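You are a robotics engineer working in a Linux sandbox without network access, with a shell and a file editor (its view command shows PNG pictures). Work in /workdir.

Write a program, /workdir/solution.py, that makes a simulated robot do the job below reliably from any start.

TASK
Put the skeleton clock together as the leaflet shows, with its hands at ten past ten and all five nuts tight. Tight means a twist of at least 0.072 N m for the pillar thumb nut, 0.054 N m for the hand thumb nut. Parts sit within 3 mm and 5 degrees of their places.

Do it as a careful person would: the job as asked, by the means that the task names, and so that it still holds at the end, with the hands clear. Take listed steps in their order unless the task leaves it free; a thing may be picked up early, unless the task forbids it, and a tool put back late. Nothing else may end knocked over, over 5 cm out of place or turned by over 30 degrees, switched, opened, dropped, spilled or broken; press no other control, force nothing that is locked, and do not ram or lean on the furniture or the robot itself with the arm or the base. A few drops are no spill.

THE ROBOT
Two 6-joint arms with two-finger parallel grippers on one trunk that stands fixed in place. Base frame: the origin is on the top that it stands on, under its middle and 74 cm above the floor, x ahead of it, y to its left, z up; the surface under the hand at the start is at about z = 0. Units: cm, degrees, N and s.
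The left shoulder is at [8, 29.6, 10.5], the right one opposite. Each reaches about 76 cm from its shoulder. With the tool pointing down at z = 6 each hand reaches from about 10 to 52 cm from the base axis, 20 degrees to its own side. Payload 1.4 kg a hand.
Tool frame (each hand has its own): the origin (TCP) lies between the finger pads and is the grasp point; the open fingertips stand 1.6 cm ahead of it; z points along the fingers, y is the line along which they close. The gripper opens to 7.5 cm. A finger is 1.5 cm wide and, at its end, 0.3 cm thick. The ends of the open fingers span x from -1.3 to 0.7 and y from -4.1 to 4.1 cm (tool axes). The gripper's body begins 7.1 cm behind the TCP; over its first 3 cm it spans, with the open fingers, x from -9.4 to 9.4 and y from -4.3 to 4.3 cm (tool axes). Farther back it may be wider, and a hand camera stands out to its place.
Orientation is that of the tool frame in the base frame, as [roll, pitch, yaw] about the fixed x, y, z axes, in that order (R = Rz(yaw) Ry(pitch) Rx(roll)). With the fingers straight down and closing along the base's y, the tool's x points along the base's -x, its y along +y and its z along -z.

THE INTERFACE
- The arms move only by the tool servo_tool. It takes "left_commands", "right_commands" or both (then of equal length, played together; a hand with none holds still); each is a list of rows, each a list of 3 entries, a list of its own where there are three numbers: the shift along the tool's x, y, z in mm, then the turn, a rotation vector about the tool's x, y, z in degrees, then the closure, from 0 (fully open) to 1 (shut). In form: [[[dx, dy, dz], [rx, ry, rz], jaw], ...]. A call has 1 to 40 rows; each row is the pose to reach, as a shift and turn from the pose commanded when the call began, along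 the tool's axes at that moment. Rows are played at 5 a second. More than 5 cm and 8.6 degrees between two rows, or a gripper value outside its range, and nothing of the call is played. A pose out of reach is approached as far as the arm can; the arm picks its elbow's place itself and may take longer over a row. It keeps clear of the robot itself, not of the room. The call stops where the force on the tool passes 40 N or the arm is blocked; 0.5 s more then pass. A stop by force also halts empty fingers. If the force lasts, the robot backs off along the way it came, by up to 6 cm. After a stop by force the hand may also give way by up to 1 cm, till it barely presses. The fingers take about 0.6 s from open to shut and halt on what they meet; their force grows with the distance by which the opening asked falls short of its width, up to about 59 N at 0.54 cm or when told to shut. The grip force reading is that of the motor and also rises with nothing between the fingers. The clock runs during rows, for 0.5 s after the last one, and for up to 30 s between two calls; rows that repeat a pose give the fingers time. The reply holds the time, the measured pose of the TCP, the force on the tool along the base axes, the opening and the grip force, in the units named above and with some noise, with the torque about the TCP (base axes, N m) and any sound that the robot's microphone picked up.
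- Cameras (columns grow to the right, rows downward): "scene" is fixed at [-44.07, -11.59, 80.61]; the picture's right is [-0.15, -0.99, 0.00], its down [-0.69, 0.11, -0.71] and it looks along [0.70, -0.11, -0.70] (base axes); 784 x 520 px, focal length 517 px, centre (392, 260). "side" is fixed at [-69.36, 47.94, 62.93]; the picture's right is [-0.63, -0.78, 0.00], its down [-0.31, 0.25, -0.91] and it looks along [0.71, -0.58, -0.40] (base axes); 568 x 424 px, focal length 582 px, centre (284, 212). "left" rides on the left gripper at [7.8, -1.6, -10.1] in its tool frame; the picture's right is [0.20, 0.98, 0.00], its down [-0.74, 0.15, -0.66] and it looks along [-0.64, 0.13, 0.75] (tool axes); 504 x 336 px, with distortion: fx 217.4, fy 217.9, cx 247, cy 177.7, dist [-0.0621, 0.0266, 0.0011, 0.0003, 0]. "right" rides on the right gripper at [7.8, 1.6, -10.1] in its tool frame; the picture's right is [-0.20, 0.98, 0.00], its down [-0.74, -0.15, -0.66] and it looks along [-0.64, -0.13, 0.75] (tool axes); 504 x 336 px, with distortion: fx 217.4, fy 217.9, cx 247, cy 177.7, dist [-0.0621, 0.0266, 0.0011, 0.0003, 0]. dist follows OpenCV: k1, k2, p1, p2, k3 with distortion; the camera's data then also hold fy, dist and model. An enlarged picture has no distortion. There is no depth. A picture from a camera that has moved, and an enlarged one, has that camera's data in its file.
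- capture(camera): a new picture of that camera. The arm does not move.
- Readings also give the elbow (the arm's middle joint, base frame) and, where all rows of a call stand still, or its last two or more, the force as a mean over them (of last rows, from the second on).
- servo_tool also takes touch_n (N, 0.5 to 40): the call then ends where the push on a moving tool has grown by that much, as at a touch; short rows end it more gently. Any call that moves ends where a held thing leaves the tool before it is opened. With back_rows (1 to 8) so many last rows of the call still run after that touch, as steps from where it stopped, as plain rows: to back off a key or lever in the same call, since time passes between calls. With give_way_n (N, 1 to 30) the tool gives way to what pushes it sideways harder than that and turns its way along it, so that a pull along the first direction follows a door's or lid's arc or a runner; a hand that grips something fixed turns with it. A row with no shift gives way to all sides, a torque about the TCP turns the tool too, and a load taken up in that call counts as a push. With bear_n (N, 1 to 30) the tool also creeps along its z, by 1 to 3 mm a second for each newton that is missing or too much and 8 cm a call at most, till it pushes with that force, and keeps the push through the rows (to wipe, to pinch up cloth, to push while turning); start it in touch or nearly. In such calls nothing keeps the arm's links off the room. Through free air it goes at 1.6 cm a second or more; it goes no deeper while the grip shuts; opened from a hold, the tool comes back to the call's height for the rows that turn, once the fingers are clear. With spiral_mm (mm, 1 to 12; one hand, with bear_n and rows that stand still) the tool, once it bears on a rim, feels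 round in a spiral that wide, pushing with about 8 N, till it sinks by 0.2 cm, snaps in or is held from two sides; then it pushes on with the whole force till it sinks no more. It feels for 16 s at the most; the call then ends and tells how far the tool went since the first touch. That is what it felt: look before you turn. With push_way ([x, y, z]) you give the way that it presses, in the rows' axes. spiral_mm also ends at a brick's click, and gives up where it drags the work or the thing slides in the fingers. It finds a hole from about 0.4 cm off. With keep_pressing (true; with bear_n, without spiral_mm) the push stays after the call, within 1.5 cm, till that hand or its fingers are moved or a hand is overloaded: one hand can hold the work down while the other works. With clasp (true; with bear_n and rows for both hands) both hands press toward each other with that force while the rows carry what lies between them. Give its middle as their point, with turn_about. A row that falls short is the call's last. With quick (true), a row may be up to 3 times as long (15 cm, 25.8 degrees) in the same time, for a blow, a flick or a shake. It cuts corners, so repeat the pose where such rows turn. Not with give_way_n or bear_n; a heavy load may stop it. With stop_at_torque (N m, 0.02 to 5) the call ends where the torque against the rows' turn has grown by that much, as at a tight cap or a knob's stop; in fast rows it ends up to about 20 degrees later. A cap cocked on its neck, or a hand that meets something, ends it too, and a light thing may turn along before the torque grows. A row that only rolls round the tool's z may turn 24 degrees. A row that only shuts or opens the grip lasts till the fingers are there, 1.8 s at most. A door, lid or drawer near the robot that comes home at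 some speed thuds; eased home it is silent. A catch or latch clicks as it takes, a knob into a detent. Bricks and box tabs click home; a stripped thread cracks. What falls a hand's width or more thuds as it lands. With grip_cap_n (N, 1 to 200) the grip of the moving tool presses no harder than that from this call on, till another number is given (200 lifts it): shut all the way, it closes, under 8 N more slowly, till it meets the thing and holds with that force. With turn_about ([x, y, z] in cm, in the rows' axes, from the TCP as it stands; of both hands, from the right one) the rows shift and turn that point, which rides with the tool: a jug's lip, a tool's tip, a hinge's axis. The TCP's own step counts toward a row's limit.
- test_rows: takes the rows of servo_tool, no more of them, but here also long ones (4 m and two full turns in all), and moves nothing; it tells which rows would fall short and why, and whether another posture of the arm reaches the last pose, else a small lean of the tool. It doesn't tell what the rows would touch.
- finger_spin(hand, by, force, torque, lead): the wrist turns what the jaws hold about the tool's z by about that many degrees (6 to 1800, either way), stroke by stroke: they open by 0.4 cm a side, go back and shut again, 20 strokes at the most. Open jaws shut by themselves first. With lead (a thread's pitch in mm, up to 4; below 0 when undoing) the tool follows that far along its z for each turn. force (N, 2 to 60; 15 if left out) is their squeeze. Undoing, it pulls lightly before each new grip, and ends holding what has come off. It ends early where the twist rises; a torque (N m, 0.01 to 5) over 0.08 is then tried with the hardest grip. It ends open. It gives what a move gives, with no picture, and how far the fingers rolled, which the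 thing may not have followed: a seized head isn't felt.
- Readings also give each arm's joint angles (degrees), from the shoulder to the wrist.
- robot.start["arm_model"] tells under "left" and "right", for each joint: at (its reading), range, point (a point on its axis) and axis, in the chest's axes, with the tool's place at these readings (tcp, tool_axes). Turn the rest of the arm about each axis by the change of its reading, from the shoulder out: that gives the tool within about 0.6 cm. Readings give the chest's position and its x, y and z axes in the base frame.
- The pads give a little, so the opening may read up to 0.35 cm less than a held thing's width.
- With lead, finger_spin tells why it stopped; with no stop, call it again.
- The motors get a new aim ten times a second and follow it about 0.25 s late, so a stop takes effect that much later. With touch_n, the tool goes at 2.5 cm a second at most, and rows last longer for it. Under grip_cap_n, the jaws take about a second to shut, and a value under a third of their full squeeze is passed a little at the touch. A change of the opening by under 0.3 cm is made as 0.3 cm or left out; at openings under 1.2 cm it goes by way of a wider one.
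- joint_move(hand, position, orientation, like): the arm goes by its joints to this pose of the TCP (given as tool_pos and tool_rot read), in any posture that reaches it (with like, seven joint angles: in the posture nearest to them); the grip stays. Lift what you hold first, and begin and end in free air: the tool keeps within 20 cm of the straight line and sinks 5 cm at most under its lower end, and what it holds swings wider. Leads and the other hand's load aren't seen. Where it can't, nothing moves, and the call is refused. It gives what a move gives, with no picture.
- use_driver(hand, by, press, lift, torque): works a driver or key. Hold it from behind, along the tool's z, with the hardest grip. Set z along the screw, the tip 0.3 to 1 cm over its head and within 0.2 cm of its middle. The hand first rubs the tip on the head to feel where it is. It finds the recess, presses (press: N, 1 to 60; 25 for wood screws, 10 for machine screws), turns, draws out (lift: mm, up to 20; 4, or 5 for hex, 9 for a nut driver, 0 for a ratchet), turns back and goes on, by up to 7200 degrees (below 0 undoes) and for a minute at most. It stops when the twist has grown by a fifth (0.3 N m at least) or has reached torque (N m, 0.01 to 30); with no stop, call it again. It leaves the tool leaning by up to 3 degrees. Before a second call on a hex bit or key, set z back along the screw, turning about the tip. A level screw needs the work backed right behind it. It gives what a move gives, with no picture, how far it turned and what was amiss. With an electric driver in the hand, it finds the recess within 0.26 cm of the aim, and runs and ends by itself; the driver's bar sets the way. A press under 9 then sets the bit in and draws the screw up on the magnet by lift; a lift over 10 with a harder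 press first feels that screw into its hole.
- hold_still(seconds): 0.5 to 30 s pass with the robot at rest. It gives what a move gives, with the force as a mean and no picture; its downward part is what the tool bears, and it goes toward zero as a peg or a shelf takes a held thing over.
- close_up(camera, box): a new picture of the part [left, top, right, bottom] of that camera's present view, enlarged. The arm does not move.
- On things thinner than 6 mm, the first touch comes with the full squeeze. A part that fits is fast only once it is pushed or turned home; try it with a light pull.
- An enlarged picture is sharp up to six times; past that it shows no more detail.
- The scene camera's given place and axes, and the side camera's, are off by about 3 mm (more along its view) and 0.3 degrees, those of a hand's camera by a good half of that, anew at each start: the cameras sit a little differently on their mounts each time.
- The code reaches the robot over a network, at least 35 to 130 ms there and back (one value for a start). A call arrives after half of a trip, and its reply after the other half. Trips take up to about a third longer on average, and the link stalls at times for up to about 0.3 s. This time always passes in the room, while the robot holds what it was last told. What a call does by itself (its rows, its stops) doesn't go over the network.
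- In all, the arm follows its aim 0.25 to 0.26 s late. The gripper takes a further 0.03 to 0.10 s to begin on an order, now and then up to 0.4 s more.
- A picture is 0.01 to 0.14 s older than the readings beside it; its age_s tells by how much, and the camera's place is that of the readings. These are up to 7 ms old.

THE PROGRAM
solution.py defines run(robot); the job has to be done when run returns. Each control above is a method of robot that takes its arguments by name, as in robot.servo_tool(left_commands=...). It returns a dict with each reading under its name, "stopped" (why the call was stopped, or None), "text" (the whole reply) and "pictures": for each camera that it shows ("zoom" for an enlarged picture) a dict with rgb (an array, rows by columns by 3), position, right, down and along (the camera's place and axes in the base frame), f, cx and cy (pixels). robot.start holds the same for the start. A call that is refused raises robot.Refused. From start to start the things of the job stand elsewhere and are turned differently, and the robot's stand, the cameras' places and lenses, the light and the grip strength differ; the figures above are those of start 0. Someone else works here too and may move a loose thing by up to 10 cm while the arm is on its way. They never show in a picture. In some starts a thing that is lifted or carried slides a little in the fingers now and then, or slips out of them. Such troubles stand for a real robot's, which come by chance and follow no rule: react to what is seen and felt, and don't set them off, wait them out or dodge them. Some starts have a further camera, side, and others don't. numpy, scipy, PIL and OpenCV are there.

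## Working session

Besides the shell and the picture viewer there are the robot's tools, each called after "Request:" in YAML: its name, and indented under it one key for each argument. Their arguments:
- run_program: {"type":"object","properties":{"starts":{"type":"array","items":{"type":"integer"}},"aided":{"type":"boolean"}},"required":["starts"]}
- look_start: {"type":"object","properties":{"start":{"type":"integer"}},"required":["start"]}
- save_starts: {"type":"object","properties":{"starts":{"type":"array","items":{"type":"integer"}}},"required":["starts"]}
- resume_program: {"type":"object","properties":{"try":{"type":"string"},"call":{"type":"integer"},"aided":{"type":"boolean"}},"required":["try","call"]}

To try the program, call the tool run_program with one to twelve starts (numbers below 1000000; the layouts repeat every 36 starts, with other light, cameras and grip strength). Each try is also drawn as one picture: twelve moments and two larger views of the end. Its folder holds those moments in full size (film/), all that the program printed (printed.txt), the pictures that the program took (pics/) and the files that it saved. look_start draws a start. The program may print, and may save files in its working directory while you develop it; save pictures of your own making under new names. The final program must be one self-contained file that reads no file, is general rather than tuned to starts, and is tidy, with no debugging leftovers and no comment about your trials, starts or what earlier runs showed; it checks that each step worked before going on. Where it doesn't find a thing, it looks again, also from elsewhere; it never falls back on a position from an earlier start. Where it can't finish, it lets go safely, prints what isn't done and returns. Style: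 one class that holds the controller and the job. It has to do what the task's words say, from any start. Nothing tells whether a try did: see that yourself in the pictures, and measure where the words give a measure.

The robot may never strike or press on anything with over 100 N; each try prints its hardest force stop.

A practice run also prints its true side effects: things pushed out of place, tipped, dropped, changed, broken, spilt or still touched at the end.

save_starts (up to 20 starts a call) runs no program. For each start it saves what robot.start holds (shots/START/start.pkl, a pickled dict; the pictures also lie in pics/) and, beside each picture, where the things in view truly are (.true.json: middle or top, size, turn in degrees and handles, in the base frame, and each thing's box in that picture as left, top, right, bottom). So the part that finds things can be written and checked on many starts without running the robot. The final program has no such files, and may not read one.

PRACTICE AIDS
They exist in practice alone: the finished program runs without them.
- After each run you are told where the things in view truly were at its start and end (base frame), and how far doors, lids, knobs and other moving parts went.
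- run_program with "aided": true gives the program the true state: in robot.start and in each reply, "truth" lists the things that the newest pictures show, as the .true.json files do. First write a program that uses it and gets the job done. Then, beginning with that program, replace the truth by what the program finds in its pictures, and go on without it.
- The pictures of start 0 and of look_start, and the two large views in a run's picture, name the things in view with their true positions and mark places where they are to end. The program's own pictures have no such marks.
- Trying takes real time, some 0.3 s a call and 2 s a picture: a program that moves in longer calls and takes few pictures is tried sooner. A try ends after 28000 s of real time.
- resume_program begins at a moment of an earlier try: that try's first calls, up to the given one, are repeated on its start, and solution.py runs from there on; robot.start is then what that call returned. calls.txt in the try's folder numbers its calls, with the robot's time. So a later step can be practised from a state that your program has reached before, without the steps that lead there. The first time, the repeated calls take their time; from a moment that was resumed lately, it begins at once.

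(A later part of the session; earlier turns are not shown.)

```bash
cd /workdir && cat src/50_control.py src/60_look.py
```

```text
# ---------------------------------------------------------------- the controller and the job

PITCHES = np.radians([-55, -45, -35, -25, -12, 0, 8, 16, 24, 32, 40, 48, 56])
YAWS = np.radians(np.arange(0, 360, 15))
PLAY = np.radians(0.17)
FLOOR = 5.0


class Trouble(Exception):
    """A step did not work out."""


class ClockMaker:
    def __init__(self, robot):
        self.robot, self.reply = robot, robot.start
        self.random = np.random.default_rng(0)
        self.arms = [Arm(name, robot.start) for name in ("left", "right")]
        self.lenses = {name: View(picture) for name, picture in robot.start["pictures"].items()}
        self.board = Thing("backboard", BOARD)
        self.leaflet = Thing("leaflet", LEAFLET)
        self.peg_board = Thing("peg board", PEG_BOARD)
        self.parts = kit()
        self.things = [self.board, self.leaflet, self.peg_board, *self.parts]
        self.walls, self.litter = np.zeros((0, 4)), []
        arm_doubt = [*np.radians([1.5, 2, 2.5, 3, 3, 3]), 0.17, 0.17, 0.17, *np.radians([0.2] * 3)]
        self.doubt = np.diag(np.array(arm_doubt * 2 + [0.6, 0.6, 0.05, 0.001, 0.001, 0.02]) ** 2)

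    # ------------------------------------------------------------ joint control

    def call(self, control, **arguments):
        reply = getattr(self.robot, control)(**arguments)
        self.reply = {**self.reply, **reply}
        for arm in self.arms:
            if arm.name + "_tool_pos" in reply:
                arm.read, arm.width = arm.solve(told_pose(reply, arm.name)), reply[arm.name + "_width"]
            if arm.held:
                arm.held.at = arm.tool @ arm.grasp
        return reply

    def take_aim(self, arm):
        """Make the commanded pose a known one: the one the arm is in."""
        told, aim = self.reply, arm.read
        self.call("joint_move", hand=arm.name, position=list(told[arm.name + "_tool_pos"]),
                  orientation=list(told[arm.name + "_tool_rot"]))
        arm.aim = arm.mark = aim

    def play(self, arm, aims, **options):
        """Command these read joint angles one row after another; True unless the robot stopped."""
        rows = [arm.aim]
        for aim in aims:
            step = gap(arm.place(rows[-1]), arm.place(aim))
            count = int(max(np.linalg.norm(step[:3]) / 4.6, np.degrees(np.linalg.norm(step[3:])) / 8.0)) + 1
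            rows += list(np.linspace(rows[-1], aim, count + 1)[1:])
        for first in range(1, len(rows), 40):
            steps = inverse(arm.place(arm.aim)) @ arm.place(np.array(rows[first:first + 40]))
            commands = [[(10 * s[:3, 3]).tolist(), np.degrees(turn_of(s)).tolist(), 1 - arm.opening / 7.5] for s in steps]
            reply = self.call("servo_tool", **{arm.name + "_commands": commands}, **options)
            arm.aim = rows[first + len(steps) - 1]
            if reply["stopped"] or "short" in reply["text"]:
                self.take_aim(arm)
                return False
        return True

    def follow(self, arm, path, **options):
        """Pass one set of joint angles a row, each joint's aim ahead of it by what its friction takes."""
        aims = []
        for read in np.array(path) - arm.offset:
            gain = (read - arm.mark) * arm.way
            turned = gain < -np.radians(0.08)
            arm.way, arm.mark = np.where(turned, -arm.way, arm.way), np.where(turned | (gain > 0), read, arm.mark)
            aims.append(read + np.where(arm.way > 0, arm.band[0], -arm.band[1]))
        arm.goal, arm.landing = arm.place(path[-1]), None
        return self.play(arm, np.clip(aims + aims[-1:], LOWEST - 0.025, HIGHEST + 0.025), **options)

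    def paced(self, arm, route, pace):
        """Rows along the route of joint angles, about `pace` cm apart, easing in and out."""
        route = np.array(route)
        tools = arm.place(route)
        lengths = [max(np.linalg.norm(g[:3]), 28 * np.linalg.norm(g[3:]), 20 * np.abs(b - a).max(), 1e-6)
                   for g, a, b in zip(map(gap, tools, tools[1:]), route, route[1:])]
        marks = np.concatenate([[0], np.cumsum(lengths)])
        count = int(marks[-1] / pace) + 3
        speeds = np.minimum(np.minimum(np.arange(1, count + 1) / 3, np.arange(count, 0, -1) / 3), 1)
        places = np.cumsum(speeds) / speeds.sum() * marks[-1]
        return list(np.stack([np.interp(places, marks, joint) for joint in route.T], 1))

    def line(self, arm, start, goal):
        """Joint angles along the straight way between two tool poses, as far as the arm reaches."""
        step = gap(start, goal)
        shares = np.linspace(0, 1, int(np.linalg.norm(step[:3]) / 0.5) + 2)
        route = arm.solve(np.array([nudged(start, share * step) for share in shares]))
        return route[:max(np.argmin([*(arm.slack(route) > -1.0), False]), 1)]

    def glide(self, arm, goal, pace=0.5, **options):
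        """Go on in a straight line from the last goal."""
        return self.follow(arm, self.paced(arm, np.repeat(self.line(arm, arm.goal, goal), 2, 0), pace), **options)

    def stroke(self, arm, goal, rise=2.5):
        """Come down to the pose with every joint turning one way, so that friction holds each back repeatably."""
        if arm.landing is not None:
            short = np.clip((arm.landing - arm.read) * arm.way, -0.012, 0.012)
            arm.band = np.clip(arm.band + 0.8 * short * [arm.way > 0, arm.way < 0], -0.005, 0.04)
        route = self.line(arm, goal, shifted(goal, UP * rise))[::-1]
        if len(route) < 3:
            raise Trouble("out of reach")
        way = np.where(route[-1] - route[-3] > -2e-4, 1, -1)
        extra = -way * np.maximum(np.radians([0.8, 1.1, 1.1, 1.4, 1.4, 1.4]) - way * (route[-1] - route[0]), 0)
        top = route[0] + extra
        rows = self.paced(arm, [arm.joints, top], 1.5) + [top]
        for left, aside in zip((0.97, 0.84, 0.68, 0.52, 0.36, 0.24, 0.12, 0), (0.9, 0.6, 0.3, 0.1, 0, 0, 0, 0)):
            rows.append([np.interp(1 - left, np.linspace(0, 1, len(route)), joint) for joint in route.T] + aside * extra)
        arm.mark = arm.read
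        if not self.follow(arm, rows):
            raise Trouble("the arm was stopped on its way down")
        arm.landing = route[-1] - arm.offset

    def set_jaws(self, arm, opening, **options):
        arm.opening = min(opening, 7.5)
        self.play(arm, [arm.aim] * 2, **options)

    # ------------------------------------------------------------ keeping clear

    def bodies(self, skip=()):
        """Shape and pose of the known things and of the robot, but for those in `skip`."""
        found = [(thing.solid, thing.at) for thing in self.things if thing.at is not None and thing not in skip]
        found += [(REST_OF_BENCH, self.leaflet.at)] * (self.leaflet.at is not None)
        found += [(Balls(*arm.balls(arm.joints, arm.width)), np.eye(4)) for arm in self.arms if arm not in skip]
        return found + [(ARM_BASE, pose(arm.base * [1, 1, 0])) for arm in self.arms] + [(CAMERA_POST, np.eye(4))]

    def clearance(self, arm, joints, width, floor=0.0, skip=(), laden=False):
        """For each set of joint angles, the least gap between the arm and anything else, up to 4 cm."""
        centres, radii = arm.balls(joints, width)
        own = np.linalg.norm(centres[:, :5, None] - centres[:, None, -5:], axis=3) - radii[:5, None] - radii[-5:]
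        if laden and arm.held:
            load = carry(arm.place(joints) @ arm.grasp, arm.held.points)
            centres, radii = np.concatenate([load, centres], 1), np.concatenate([np.zeros(load.shape[1]), radii])
        radii = np.broadcast_to(radii, centres.shape[:2])
        room = np.minimum(centres[..., 2] - radii - floor, (centres @ self.walls[:, :3].T + self.walls[:, 3]).min(2, initial=99) - radii)
        low, high = centres.min((0, 1)) - 10, centres.max((0, 1)) + 10
        for body, at in self.bodies([arm, arm.held, *skip]):
            middle = carry(at, body.middle)
            if np.linalg.norm(np.clip(middle, low, high) - middle) < body.radius:
                near = ((centres - middle) ** 2).sum(2) < (radii + body.radius + 4) ** 2
                near[:, -10:] &= body is not ARM_BASE
                if near.any():
                    room[near] = np.minimum(room[near], body.distance(carry(inverse(at), centres[near])) - radii[near] - (body is ARM_BASE))
        return np.minimum(np.minimum(room.min(1), own.min((1, 2))), 4.0)

    def route(self, arm, goal, margin):
        """Joint angles that lead to the goal clear of everything (two trees grown toward each other)."""
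        ends = np.array([arm.joints, goal])
        width = max(arm.width, arm.opening)
        spare = self.clearance(arm, ends, width, FLOOR, laden=True) - 0.25
        scale = np.array([40, 40, 35, 25, 20, 10.0])

        def free(a, b):
            way = np.linspace(a, b, int(np.linalg.norm((b - a) * scale) / 1.5) + 2)
            away = np.linalg.norm((way[:, None] - ends) * scale, axis=2)
            need = np.minimum((spare + 0.12 * away).min(1), margin)
            return all((self.clearance(arm, way[part], width, FLOOR, laden=True) > need[part]).all()
                       for part in (slice(2, None, 5), slice(None)) if len(way[part]))

        trees, path = [[(ends[0], None)], [(ends[1], None)]], list(ends) if free(*ends) else None
        for turn in range(1500):
            if path:
                break
            near = ends[0] + self.random.uniform() * (ends[1] - ends[0]) if turn % 3 else ends[turn % 2]
            sample = near + self.random.normal(size=6) * np.array([0.3, 0.3, 0.3, 0.35, 0.25, 0.3]) * self.random.uniform(0.2, 1 + turn / 150)
            sample = np.clip(sample, LOWEST + arm.offset + 0.02, HIGHEST + arm.offset - 0.02)
            joined = []
            for tree in trees:
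                node = min(tree, key=lambda n: np.linalg.norm((n[0] - sample) * scale))
                if free(node[0], sample):
                    tree.append((sample, node))
                    joined.append(tree[-1])
            if len(joined) == 2:
                halves = [[], []]
                for half, node in zip(halves, joined):
                    while node:
                        half.append(node[0])
                        node = node[1]
                path = halves[0][::-1] + halves[1][1:]
        if not path:
            raise Trouble("no free way for the arm")
        for _ in range(12 * (len(path) > 2)):
            i, j = sorted(self.random.choice(len(path) - 1, 2))
            a, b = (path[k] + self.random.uniform() * (path[k + 1] - path[k]) for k in (i, j))
            if i < j and free(a, b):
                path = path[:i + 1] + [a, b] + path[j + 1:]
        return path

    def travel(self, arm, goal, margin=2.0):
        for _ in range(3):
            path = self.route(arm, goal, margin)
            arm.mark = arm.read
            if self.follow(arm, self.paced(arm, path, 2.2 if arm.held else 3.2)):
                return
        raise Trouble("the arm was stopped on its way")

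    def park(self, arm, margin=2.0):
        """Fold the arm up, turned outward as far as there is room."""
        side = np.sign(arm.base[1])
        poses = np.radians([[side * yaw, upper, 5, -15, 0, 0] for yaw in (60, 45, 30, 15, 0, -15) for upper in (-22, -35)])
        goal = poses[np.argmax(self.clearance(arm, poses, arm.width, FLOOR) - 0.02 * np.arange(len(poses)))]
        if np.abs(goal - arm.joints).max() > 0.1:
            self.travel(arm, goal, margin)

    # ------------------------------------------------------------ looking

    def lens(self, camera):
        """The whole field of a fixed camera (by name) or of an arm's."""
        if not isinstance(camera, Arm):
            return self.lenses[camera]
        self.lenses[camera.name].frame = camera.camera(camera.joints)
        return self.lenses[camera.name]

    def shoot(self, camera, box=(0, 0, 1, 1), skip=()):
        """A picture of that part of the camera's field, with what may hide things in it."""
        lens, arm = self.lens(camera), camera if isinstance(camera, Arm) else None
        reply = self.call("close_up", camera=arm.name if arm else camera, box=(box * np.tile(lens.size, 2)).tolist())
        view = View(reply["pictures"]["zoom"], lens.frame)
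        if arm:
            arm.read = arm.solve(view.told @ inverse(arm.mount))
            view.frame = arm.camera(arm.joints)
        view.hidden = self.bodies([arm, *skip]) + ([(fingers(arm.width), arm.tool)] if arm else [])
        return view

    def snap(self, camera, points, skip=(), margin=0.5):
        """An enlarged picture of these points."""
        lens = self.lens(camera)
        places = np.clip(lens.project(points) / lens.size, 0, 1)
        low, high = places.min(0), places.max(0)
        half = np.clip(((high - low) / 2 + margin * lens.scale(np.mean(points, 0)) / lens.size).max(), 1 / 12, 0.5)
        middle = np.clip((low + high) / 2, half, 1 - half)
        return self.shoot(camera, np.clip([*(middle - half), *(middle + half)], 0, 1), skip)

    def doubt_of(self, arm, at):
        """The covariance of a pose as the arm's camera tells it, from the calibration and the joints' play."""
        first = 12 * self.arms.index(arm)
        sway = arm.sway(arm.joints, at)
        return sway @ (self.doubt[first:first + 12, first:first + 12] + np.diag([PLAY ** 2] * 6 + [0] * 6)) @ sway.T

    def learn(self, arm, miss, slope, noise):
        """A Kalman step for both arms' joint offsets and camera mounts and for the backboard's pose."""
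        gain = self.doubt @ slope.T @ np.linalg.inv(slope @ self.doubt @ slope.T + noise)
        step = gain @ miss
        for one, change in zip(self.arms, step[:24].reshape(2, 12)):
            one.offset, one.shift = one.offset + change[:6], one.shift + change[6:]
        self.doubt = self.doubt - gain @ slope @ self.doubt
        self.place_board(nudged(self.board.at, step[24:]))

    def place_board(self, at):
        for part in self.parts:
            if part.seated:
                part.at = at @ inverse(self.board.at) @ part.at
        self.board.at = at

    def find(self, view, solid, at, spread, turns=(0.0,)):
        """The best fit (pose, covariance, share of edges found) near a pose that is known as `spread` says."""
        middle = carry(at, solid.middle)
        reach = 3 * np.sqrt(np.linalg.eigvalsh(spread[:3, :3])[-1])
        guesses = [at]
        if reach > 0.45:
            grain = min(max(solid.radius / 25, 0.06), 0.25)
            guesses = [guess for _, guess in slide(view, solid, [at @ pose(axes=rz(turn)) for turn in turns], reach, grain=grain)]
            reach = 0.25 + 0.07 * solid.radius * (reach > 2)
        fits = [fit([view], solid, guess, spread, max(reach, 0.2), mean=at) for guess in guesses]
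        return max(fits, key=lambda f: f[2], default=(at, spread, 0.0))

    def see_fingers(self, arm):
        """Learn how the camera sits from where it sees the fingertips."""
        solid = fingers(arm.width)
        view = self.snap(arm, carry(arm.tool, [(x, y, z) for x, z in ((0, 1.5), (-2, -2)) for y in (-2.5, 2.5)]))
        view.hidden = []
        seen, spread, found = self.find(view, solid, arm.tool, loose(0.2, tilt=0.4))
        if found > 0.4:
            slope, first = np.zeros((6, 30)), 12 * self.arms.index(arm)
            slope[:, first + 6:first + 12] = arm.sway(arm.joints, seen)[:, 6:]
            self.learn(arm, gap(seen, arm.tool), slope, 2 * spread + loose(0.02, tilt=1.0))
        return found

    def see_board(self, arm):
        """The backboard's pose as the arm's camera sees it from here; the calibration learns from it."""
        spread = self.doubt_of(arm, self.board.at) + self.doubt[24:, 24:] * (np.trace(self.doubt[:24, :24]) > 0.1) + loose(0.06, tilt=0.1, turn=0.4)
        view = self.snap(arm, carry(self.board.at, BOARD.corners), [self.board], 3 * np.sqrt(spread.diagonal()[:3].max()))
        seen, spread, found = self.find(view, BOARD, self.board.at, spread, (0, -0.06, 0.06) if spread[5, 5] > 0.03 ** 2 else (0,))
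        self.note("board", view, BOARD, seen, found, gap(self.board.at, seen))
        if found < 0.45:
            raise Trouble("the backboard is not where it was")
        relative = inverse(view.frame) @ seen
        slope, first = np.zeros((6, 30)), 12 * self.arms.index(arm)
        sway = arm.sway(arm.joints, seen)
        slope[:, first:first + 12], slope[:, 24:] = sway, -np.eye(6)
        self.doubt[24:, 24:] += loose(0.02, 0, 0, 0.1)
        self.doubt[first:first + 6, first:first + 6] += np.eye(6) * np.radians(0.03) ** 2
        noise = 4 * spread + loose(0.02, tilt=0.08) + PLAY ** 2 * sway[:, :6] @ sway[:, :6].T
        self.learn(arm, gap(seen, self.board.at), slope, noise)
        return arm.camera(arm.joints) @ relative

    def outlooks(self, arm, target, distance, count, margin=3.0, floor=FLOOR):
        """Joint angles, well apart, from which the arm's camera sees the target from about that far."""
        n = 3000
        joints = self.random.uniform(LOWEST + 0.08, HIGHEST - 0.08, (n, 6))
        toward = np.arctan2(*(target - arm.base)[1::-1])
        joints[:, 0], joints[:, 1], joints[:, 4:] = toward + joints[:, 0] / 4, self.random.uniform(-0.6, 1.0, n), joints[:, 4:] * [0.35, 0.45]
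        joints[:, 2:4] = self.random.uniform([-1.0, -1.2], [0.8, -0.12], (n, 2))
        cameras = arm.camera(joints)
        local = np.einsum("nji,nj->ni", cameras[:, :3, :3], target - cameras[:, :3, 3])
        away = np.linalg.norm(local, axis=1)
        steep = (cameras[:, 2, 3] - target[2]) / away
        cost = 3 * np.abs(np.log(away / distance)) + 4 * np.maximum(0.7 - steep, 0) + 0.3 * np.abs(joints - arm.joints).max(1)
        good = (np.abs(local[:, 0]) < 0.55 * local[:, 2]) & (np.abs(local[:, 1] + 0.3 * local[:, 2]) < 0.17 * local[:, 2]) & (arm.slack(joints) > 3)
        order = np.flatnonzero(good)[np.argsort(cost[good])][:80]
        if len(order):
            order = order[self.clearance(arm, joints[order], arm.width, floor, laden=True) > margin]
        chosen = []
        for _ in range(min(count, len(order))):
            apart = np.min([np.linalg.norm(joints[order] - other, axis=1) for other in chosen] or [0 * order], 0)
            chosen.append(joints[order[np.argmax(1.5 * apart - cost[order])]])
        return chosen

    def calibrate(self, arm):
        """Learn the arm's joint offsets and its camera's place from a few views of the backboard."""
        self.set_jaws(arm, 3.0)
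        for i, joints in enumerate(self.outlooks(arm, self.board.at[:3, 3] + 3 * UP, 27, 4, margin=3.9)):
            self.travel(arm, joints, 3.5 if i == 0 else 2.5)
            if i < 2:
                self.see_fingers(arm)
            self.see_board(arm)

    def see_part(self, arm, part):
        """Look at a loose part where it is believed to be; True if it is there."""
        spread = part.spread + self.doubt_of(arm, part.at)
        view = self.snap(arm, carry(part.at, part.solid.corners), [part], 0.3 + 3 * np.sqrt(spread.diagonal()[:3].max()))
        seen, spread, found = self.find(view, part.solid, part.at, spread)
        self.note(part.name, view, part.solid, seen, found, gap(part.at, seen))
        if found > 0.45:
            part.at, part.spread = seen, spread + loose(0.03, tilt=0.2)
        return found > 0.45

    def see_held(self, arm, slack=0.1):
        """Look how the held part sits in the fingers."""
        part = arm.held
        view = self.snap(arm, carry(part.at, part.solid.corners), [part], 0.6)
        spread = passed_on(np.diag([slack, 0.03, slack, 0.012, 0.3 * slack, 0.2 * slack * part.keyed + 1e-3]) ** 2, arm.tool @ pose((0, 0, 1)), part.at)
        seen, _, found = self.find(view, part.solid, arm.tool @ arm.grasp, spread)
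        self.note("held", view, part.solid, seen, found, gap(arm.tool @ arm.grasp, seen))
        if found < 0.4:
            raise Trouble(f"the {part.name} is not in the fingers as it should be")
        part.at, arm.grasp = seen, inverse(arm.tool) @ seen

    def note(self, *_):
        pass
```

```bash
cd /workdir && cat src/65_search.py src/70_plan.py
```

```text
    # ------------------------------------------------------------ searching

    def find_big(self, thing, face, places, yaws, turns, cameras):
        """Look for a big thing at these places with one camera after another; True if it is found."""
        best, thing.at = 0.55, None
        for camera in cameras:
            for guess in hunt([self.shoot(camera)], face, places, yaws, 4):
                doubt = self.doubt_of(camera, guess) if isinstance(camera, Arm) else loose(0.7, 0.05, 0.1, 0.5)
                view = self.snap(camera, carry(guess, face), [thing], 6)
                at, _, found = self.find(view, thing.solid, guess, doubt + loose(1.5, 0.1, 0.3, 10), turns)
                seen, hidden, view.hidden = len(visible_edges(view, thing.solid, at)[0]), view.hidden, []
                whole = len(thing.solid.outline(view.frame[:3, 3], 3 / view.scale(at[:3, 3]))[0])
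                found *= min(2 * seen / max(len(visible_edges(view, thing.solid, at)[0]), 150), 1)
                self.note(thing.name, view, thing.solid, at, found, gap(guess, at))
                if found > best:
                    best, thing.spread = found, doubt
                    thing.at = pose(view.on_level(view.project(at[:3, 3])), rz(heading(at)))
                if best > 0.7:
                    return True
        return thing.at is not None

    def find_room(self):
        """Find the backboard and the leaflet, which tells where the walls are, with the arms drawn in."""
        fixed = [name for name in ("scene", "side") if name in self.lenses]
        yaws = [arm.joints[0] for arm in self.arms]
        for inward in (0, 0.6, 0.3, 0.9):
            for arm, yaw in zip(self.arms, yaws):
                self.travel(arm, np.array([yaw - np.sign(arm.base[1]) * inward, -0.17, -0.3, -0.35, 0, 0]))
            cameras = fixed + self.arms * (inward > 0)
            if self.board.at is None:
                self.find_big(self.board, BOARD_FACE, lattice(-10, 76, -76, 76, 2), YAWS[:12], YAWS, cameras)
            if self.board.at is not None:
                places = lattice(-56, 56, -56, 56, 2)
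                places = places[np.abs(np.linalg.norm(places, axis=1) - 36) < 20] + self.board.at[:3, 3]
                if self.find_big(self.leaflet, LEAFLET_FACE, places, np.radians(np.arange(-180, 1, 7.5)), [0], cameras):
                    self.doubt[24:, 24:] = self.board.spread * np.outer(*[[1, 1, 0.1, 0.01, 0.01, 1]] * 2) + loose(0, 0.05, 0, 1)
                    return self.place_walls()
        raise Trouble("the backboard and the leaflet were not found")

    def place_walls(self):
        """One wall is behind the leaflet; the other is taken to be as near as the things on the bench allow."""
        back = inverse(self.leaflet.at)
        places = [arm.base for arm in self.arms] + [thing.at[:3, 3] for thing in self.things if thing.at is not None]
        self.walls = np.array([[0, -1, 0, 10.5], [-1, 0, 0, max(carry(back, places)[:, 0].max() + 10, 52)]]) @ back

    def bench(self, places):
        """How far these places lie inside the part of the bench where the kit may be."""
        back = inverse(self.leaflet.at)
        x, y, _ = np.moveaxis(carry(back, places), -1, 0)
        return np.min([64 - np.abs(x), 6 - y, y - min(carry(back, arm.base)[1] for arm in self.arms) + 10], 0)

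    def rest(self, solid, axes, view, pixel):
        """The pose in which the solid, so turned, rests on the table or the peg board with its middle at that pixel."""
        corners, height = (solid.corners - solid.middle) @ axes.T, 1.0
        for _ in range(3):
            world = corners + view.on_level(pixel, height)
            raised = self.peg_board.at is not None and PEG_BOARD.distance(carry(inverse(self.peg_board.at), world * [1, 1, 0] + UP / 2)) < 0
            height = (raised - corners[:, 2]).max()
        return pose(view.on_level(pixel, height) - axes @ solid.middle, axes)

    def recognise(self, view, pixels, solids):
        """The best (score, solid, pose) for the thing whose edges lie at these pixels."""
        low, high = pixels.min(0), pixels.max(0)
        size = np.linalg.norm(high - low) / view.scale(view.on_level((low + high) / 2, 1))
        cells = np.clip(pixels, 0, view.size - 1).astype(int).T[::-1]
        results = [(0.0, None, None)]
        for upright in (True, False):
            for solid in solids:
                if not 1.2 * solid.radius - 0.5 < size < 3.2 * solid.radius + 2.5:
                    continue
                guesses = [self.rest(solid, axes, view, (low + high) / 2) for axes in solid.stances(upright)]
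                spread = loose(0.6, 0.3, 1.0 if upright else 7.0, 0.0 if solid.turned and upright else 7.0)
                for _, guess in slide(view, solid, guesses, 0.5 + size / 5, 2 if upright else 3, grain=0.06 + solid.radius / 40):
                    guess = self.rest(solid, guess[:3, :3], view, view.project(carry(guess, solid.middle)))
                    at, _, found = fit([view], solid, guess, spread, 0.2 + solid.radius / 20)
                    stray = 1 - cover(view, [(solid, at)], 1, 0.25)[tuple(cells)].mean()
                    results.append((found - 0.4 * stray - 0.04 * (not upright), solid, at))
            if max(r[0] for r in results) > 0.62:
                break
        return max(results, key=lambda r: r[0])

    def read_dial(self, view, at):
        """The dial's pose, turned so that its numerals fall where the picture has them."""
        face = np.zeros((120, 120), np.float32)
        for hour in range(1, 13):
            x, y = 60 + 45 * np.sin(hour * np.pi / 6), 60 - 45 * np.cos(hour * np.pi / 6)
            cv2.putText(face, str(hour), (int(x - 3.5 * len(str(hour))), int(y + 5)), cv2.FONT_HERSHEY_COMPLEX_SMALL, 0.55, 1.0)
        ring = np.array([rz(a) @ (r, 0, 2.5) for r in np.linspace(3.8, 5.1, 12) for a in np.radians(np.arange(360))])
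        drawn = cv2.remap(cv2.GaussianBlur(face, (0, 0), 1.2), (ring[None, :, :2] * [10, -10] + 59.5).astype(np.float32), None, cv2.INTER_LINEAR)
        tones = view.sample(view.project(carry(at, ring))[None])[0, :, 0].reshape(12, 360)
        paper = cv2.blur(cv2.dilate(np.tile(tones.max(0), 3)[None], np.ones((1, 15))), (15, 1))[:, 360:720]
        ink = paper - tones
        ink /= cv2.blur(cv2.dilate(np.tile(ink.max(0), 3)[None], np.ones((1, 31))), (15, 1))[:, 360:720] + 0.1
        match = np.fft.irfft(np.fft.rfft(ink - ink.mean()) * np.conj(np.fft.rfft(drawn.reshape(12, 360)))).sum(0)
        return at @ pose(axes=rz(np.radians(match.argmax())))

    def hides_table(self, arm, joints):
        """What keeps the arm's camera from seeing the bench."""
        return self.bodies([arm, self.peg_board]) + [(Balls(*arm.balls(joints, arm.width)), np.eye(4))]

    def in_sight(self, arm, joints, cells):
        """Which cells of the table the arm's camera sees well with these joint angles."""
        lens = self.lenses[arm.name]
        lens.frame = arm.camera(joints)
        pixels, way = lens.project(cells), lens.frame[:3, 3] - cells
        good = lens.inside(pixels, 18) & (np.linalg.norm(way, axis=1) < np.minimum(58, way[:, 2] / 0.6))
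        good[good] = ~cover(lens, self.hides_table(arm, joints), 4, 1.5)[tuple((pixels[good] // 4).astype(int).T[::-1])]
        return good

    def next_look(self, cells, weights):
        """The arm and the joint angles from which most of the unseen cells can be seen, and their weight."""
        options = [(0.0, None, None)]
        for target in cells[self.random.choice(len(cells), 5, p=weights / weights.sum())]:
            for arm in self.arms:
                for joints in self.outlooks(arm, target, 36, 4, floor=12):
                    options.append((weights[self.in_sight(arm, joints, cells)].sum(), arm, joints))
        return max(options, key=lambda o: o[0])

    def scan(self, arm, solids):
        """Sightings (score, solid, pose) of whatever the arm's camera shows on the bench and isn't known yet."""
        if self.peg_board.at is None:
            self.find_peg_board([arm])
        marks = np.zeros((800, 800), np.uint8)
        for u, v in ((0, 0), (0.48, 0), (0, 0.48), (0.48, 0.48)):
            view = self.shoot(arm, (u, v, u + 0.52, v + 0.52))
            busy = view.busy() & ~cover(view, self.hides_table(arm, arm.joints), 1, 0.8)
            if self.peg_board.at is not None:
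                pegs = carry(self.peg_board.at, PEG_BOARD.round[:, :3] + UP * 0.4)
                rim = cover(view, [(PEG_BOARD, self.peg_board.at)], 1, 0.7) & ~cover(view, [(PEG_TOP, self.peg_board.at)], 1)
                busy &= ~rim & ~cover(view, [(Balls(pegs, np.full(len(pegs), 0.8)), np.eye(4))], 1)
            points = view.on_level(np.argwhere(busy)[:, ::-1], 0.5)
            points = points[(self.bench(points) > 0) & (np.linalg.norm(points - view.frame[:3, 3], axis=1) < 62)]
            marks[tuple(np.clip(points[:, :2] * 4 + 400, 0, 799).astype(int).T)] = 1
        count, labels = cv2.connectedComponents(cv2.dilate(marks, np.ones((4, 4))))
        sightings = []
        for label in range(1, count):
            spots = (np.argwhere((labels == label) & (marks > 0)) - 399.5) / 4
            if len(spots) >= 8 and 0.7 < np.ptp(spots, axis=0).max() < 24:
                points = np.column_stack([spots, np.full(len(spots), 0.5)])
                view = self.snap(arm, points, [self.peg_board], 2.0)
                score, solid, at = self.recognise(view, view.project(points), solids)
                if solid is DIAL:
                    at = self.read_dial(view, at)
                self.blob(view, points, score, solid, at)
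                if score > 0.3:
                    sightings.append((score, solid, at))
        return sightings

    def find_peg_board(self, cameras):
        places = lattice(-30, 80, -80, 80, 2)
        places = places[(self.bench(places) > 6) & (np.linalg.norm(places - self.board.at[:3, 3], axis=1) > 15)]
        self.find_big(self.peg_board, PEG_FACE, places, YAWS[:12], [0, -0.12, 0.12], cameras)

    def search(self, parts, near=None):
        """Look over the bench with the hand cameras till these parts are found, first round the place `near`."""
        cells = lattice(-40, 90, -90, 90, 3)
        cells = cells[(self.bench(cells) > 0) & (cells @ self.walls[0, :3] + self.walls[0, 3] > 0)]
        solids, sightings, scores = list(dict.fromkeys(part.solid for part in parts)), [], {}
        for part in parts:
            part.at = None
        for _ in range(3):
            weights = np.ones(len(cells)) if near is None else 1 + 30 * np.exp(-((cells - near) ** 2).sum(1) / 15 ** 2)
            for _ in range(14):
                gain, arm, joints = self.next_look(cells, weights)
                if gain < 4:
                    break
                self.travel(arm, joints)
                weights = weights * np.where(self.in_sight(arm, joints, cells), 1e-3, 1)
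                self.say("look", arm.name, gain, weights.sum(), np.degrees(joints))
                sightings += self.scan(arm, solids)
                for part in parts:
                    part.at = None
                for score, solid, at in sorted(sightings, key=lambda s: -s[0]):
                    free = [part for part in parts if part.at is None and part.solid is solid]
                    middles = [carry(part.at, part.solid.middle) for part in parts if part.at is not None]
                    if free and score > 0.45 and all(np.linalg.norm(carry(at, solid.middle) - m) > 2.5 for m in middles):
                        free[0].at, scores[free[0]] = at, score
                        free[0].spread = loose(0.5, 0.3, 1.0 if lean(at) < 6 else 5.0, 0 if solid.turned and lean(at) < 6 else 4)
                if all(part.at is not None and scores[part] > 0.55 for part in parts):
                    return self.place_walls()
            if all(part.at is not None for part in parts):
                return self.place_walls()
        self.place_walls()

    # ------------------------------------------------------------ choosing grasps

    def holds(self, part):
        """Tool poses in the part's frame, by kind of hold and yaw, with a cost for each; NaN where the part is in the way."""
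        sides = [-4.6, 4.6] if part.solid is DIAL else [0.0]
        pitch, side = (a.reshape(-1, 1) for a in np.meshgrid(PITCHES, sides))
        tools = pinch(part.low + 0.12, pitch, YAWS, side)
        balls = gripper_balls(part.width + 0.5, (0, 0))
        room = part.solid.distance(carry(tools, balls[:, :3]).reshape(-1, 3)).reshape(*tools.shape[:2], -1) - balls[:, 3]
        cost = ((pitch - 0.25) / 0.6) ** 2 + np.where(room.min(2) > 0.0, 0, np.inf)
        return tools, cost, pitch[:, 0]

    def rate(self, arm, tools, rises, width, skip=None):
        """A cost for coming down to each tool pose past these heights; without `skip`, by reach alone."""
        joints = arm.solve(np.stack([shifted(tools, UP * rise) for rise in rises]))
        slack, low = arm.slack(joints).min(0), np.nan_to_num(joints[0])
        cost = (low[..., 4] / 0.9) ** 2 + (low[..., 5] / 1.6) ** 2 + np.maximum(-low[..., 2] - 0.5, 0) * 2 + 2 / np.maximum(slack, 1)
        good = slack > 1.0
        if skip is not None and good.any():
            room = self.clearance(arm, joints[:, good].reshape(-1, 6), width, -0.9, skip + self.arms).reshape(len(rises), -1).min(0)
            centres, radii = arm.balls(joints[0, good], width)
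            touches = (centres[..., 2] - 1.2 * radii).min(1) < 0
            cost[good] += np.where((room > 0.15) & ~touches, 0.5 / np.maximum(room, 0.1), np.inf)
        return np.where(good, cost, np.inf)

    def plan(self, part):
        """The next move for the part: arm, hold at the pick, and its pose at the seat or at a place to regrasp it."""
        tools, cost, pitch = self.holds(part)
        wide, narrow = part.width + 2.0, part.width + 0.9
        seat = self.board.at @ part.seat
        rises = [0.2, *np.linspace(1.5, part.gates[0] + 1.6, 3)]
        picks = [self.rate(arm, part.at @ tools, [0, 2, 4.5], wide, [part]) + cost for arm in self.arms]
        seats = [self.rate(arm, seat @ tools, rises, narrow, [part]) + cost for arm in self.arms]

        def join(first, second):
            """Costs by turn of the part between two places, with the best kind of hold and yaw for each."""
            totals = np.array([first + np.roll(second, -turn, 1) for turn in range(len(YAWS))]).reshape(len(YAWS), -1)
            return totals.min(1), totals.argmin(1)

        def best(arm, totals, choices, turn, at):
            return arm, tools.reshape(-1, 4, 4)[choices[turn]], at @ pose(axes=rz(YAWS[turn]))

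        options = []
        for arm, pick, put in zip(self.arms, picks, seats):
            totals, choices = join(pick, put)
            turn = 0 if part.keyed else totals.argmin()
            options.append((totals[turn], *best(arm, totals, choices, turn, seat), True))
        direct = min(options, key=lambda o: o[0])
        if direct[0] < 9:
            return direct[1:]

        def via(spot, skip):
            at, found = pose(spot), []
            there = [self.rate(arm, at @ tools, [0, 2, 4.5], wide, skip) + cost for arm in self.arms]
            onward = np.min([join(put, again)[0] for put, again in zip(seats, there)], 0)
            onward = np.minimum(onward if part.keyed else onward.min(), 40 + np.linalg.norm(spot - seat[:3, 3]) / 2)
            for arm, pick, put in zip(self.arms, picks, there):
                totals, choices = join(pick, put)
                turn = (totals + onward).argmin()
                found.append(((totals + onward)[turn] + 2, *best(arm, totals, choices, turn, at), False))
            return min(found, key=lambda o: o[0])

        spots = sorted(self.free_spots(part), key=lambda spot: via(spot, None)[0])
        chosen = min([direct] + [via(spot, [part]) for spot in spots[:8]], key=lambda o: o[0])
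        if not np.isfinite(chosen[0]):
            raise Trouble(f"the {part.name} cannot be reached")
        return chosen[1:]

    def free_spots(self, part):
        """Places on the table with room for the part and the fingers."""
        grid = np.array([(x, y, 0.0) for x in np.arange(12, 58, 3.0) for y in np.arange(-51, 52, 3.0)])
        grid = grid[np.linalg.norm(grid - self.board.at[:3, 3], axis=1) < 48]
        room = (grid @ self.walls[:, :3].T + self.walls[:, 3]).min(1, initial=99) - 8
        for body, at in self.bodies([part, *self.arms]) + [(ARM_BASE, pose(arm.base * [1, 1, 0])) for arm in self.arms]:
            room = np.minimum(room, body.distance(carry(inverse(at), grid + UP * 0.5)))
        room = np.minimum(room, carry(inverse(self.leaflet.at), grid)[:, 1] + 62)
        room -= np.linalg.norm(part.solid.corners[:, :2], axis=1).max()
        spots = []
        for i in np.argsort(-np.minimum(room, 5) + 0.01 * np.linalg.norm(grid - self.board.at[:3, 3], axis=1)):
            if room[i] > 1.5 and all(np.linalg.norm(grid[i] - spot) > 5 for spot in spots):
                spots.append(grid[i])
        return spots
```

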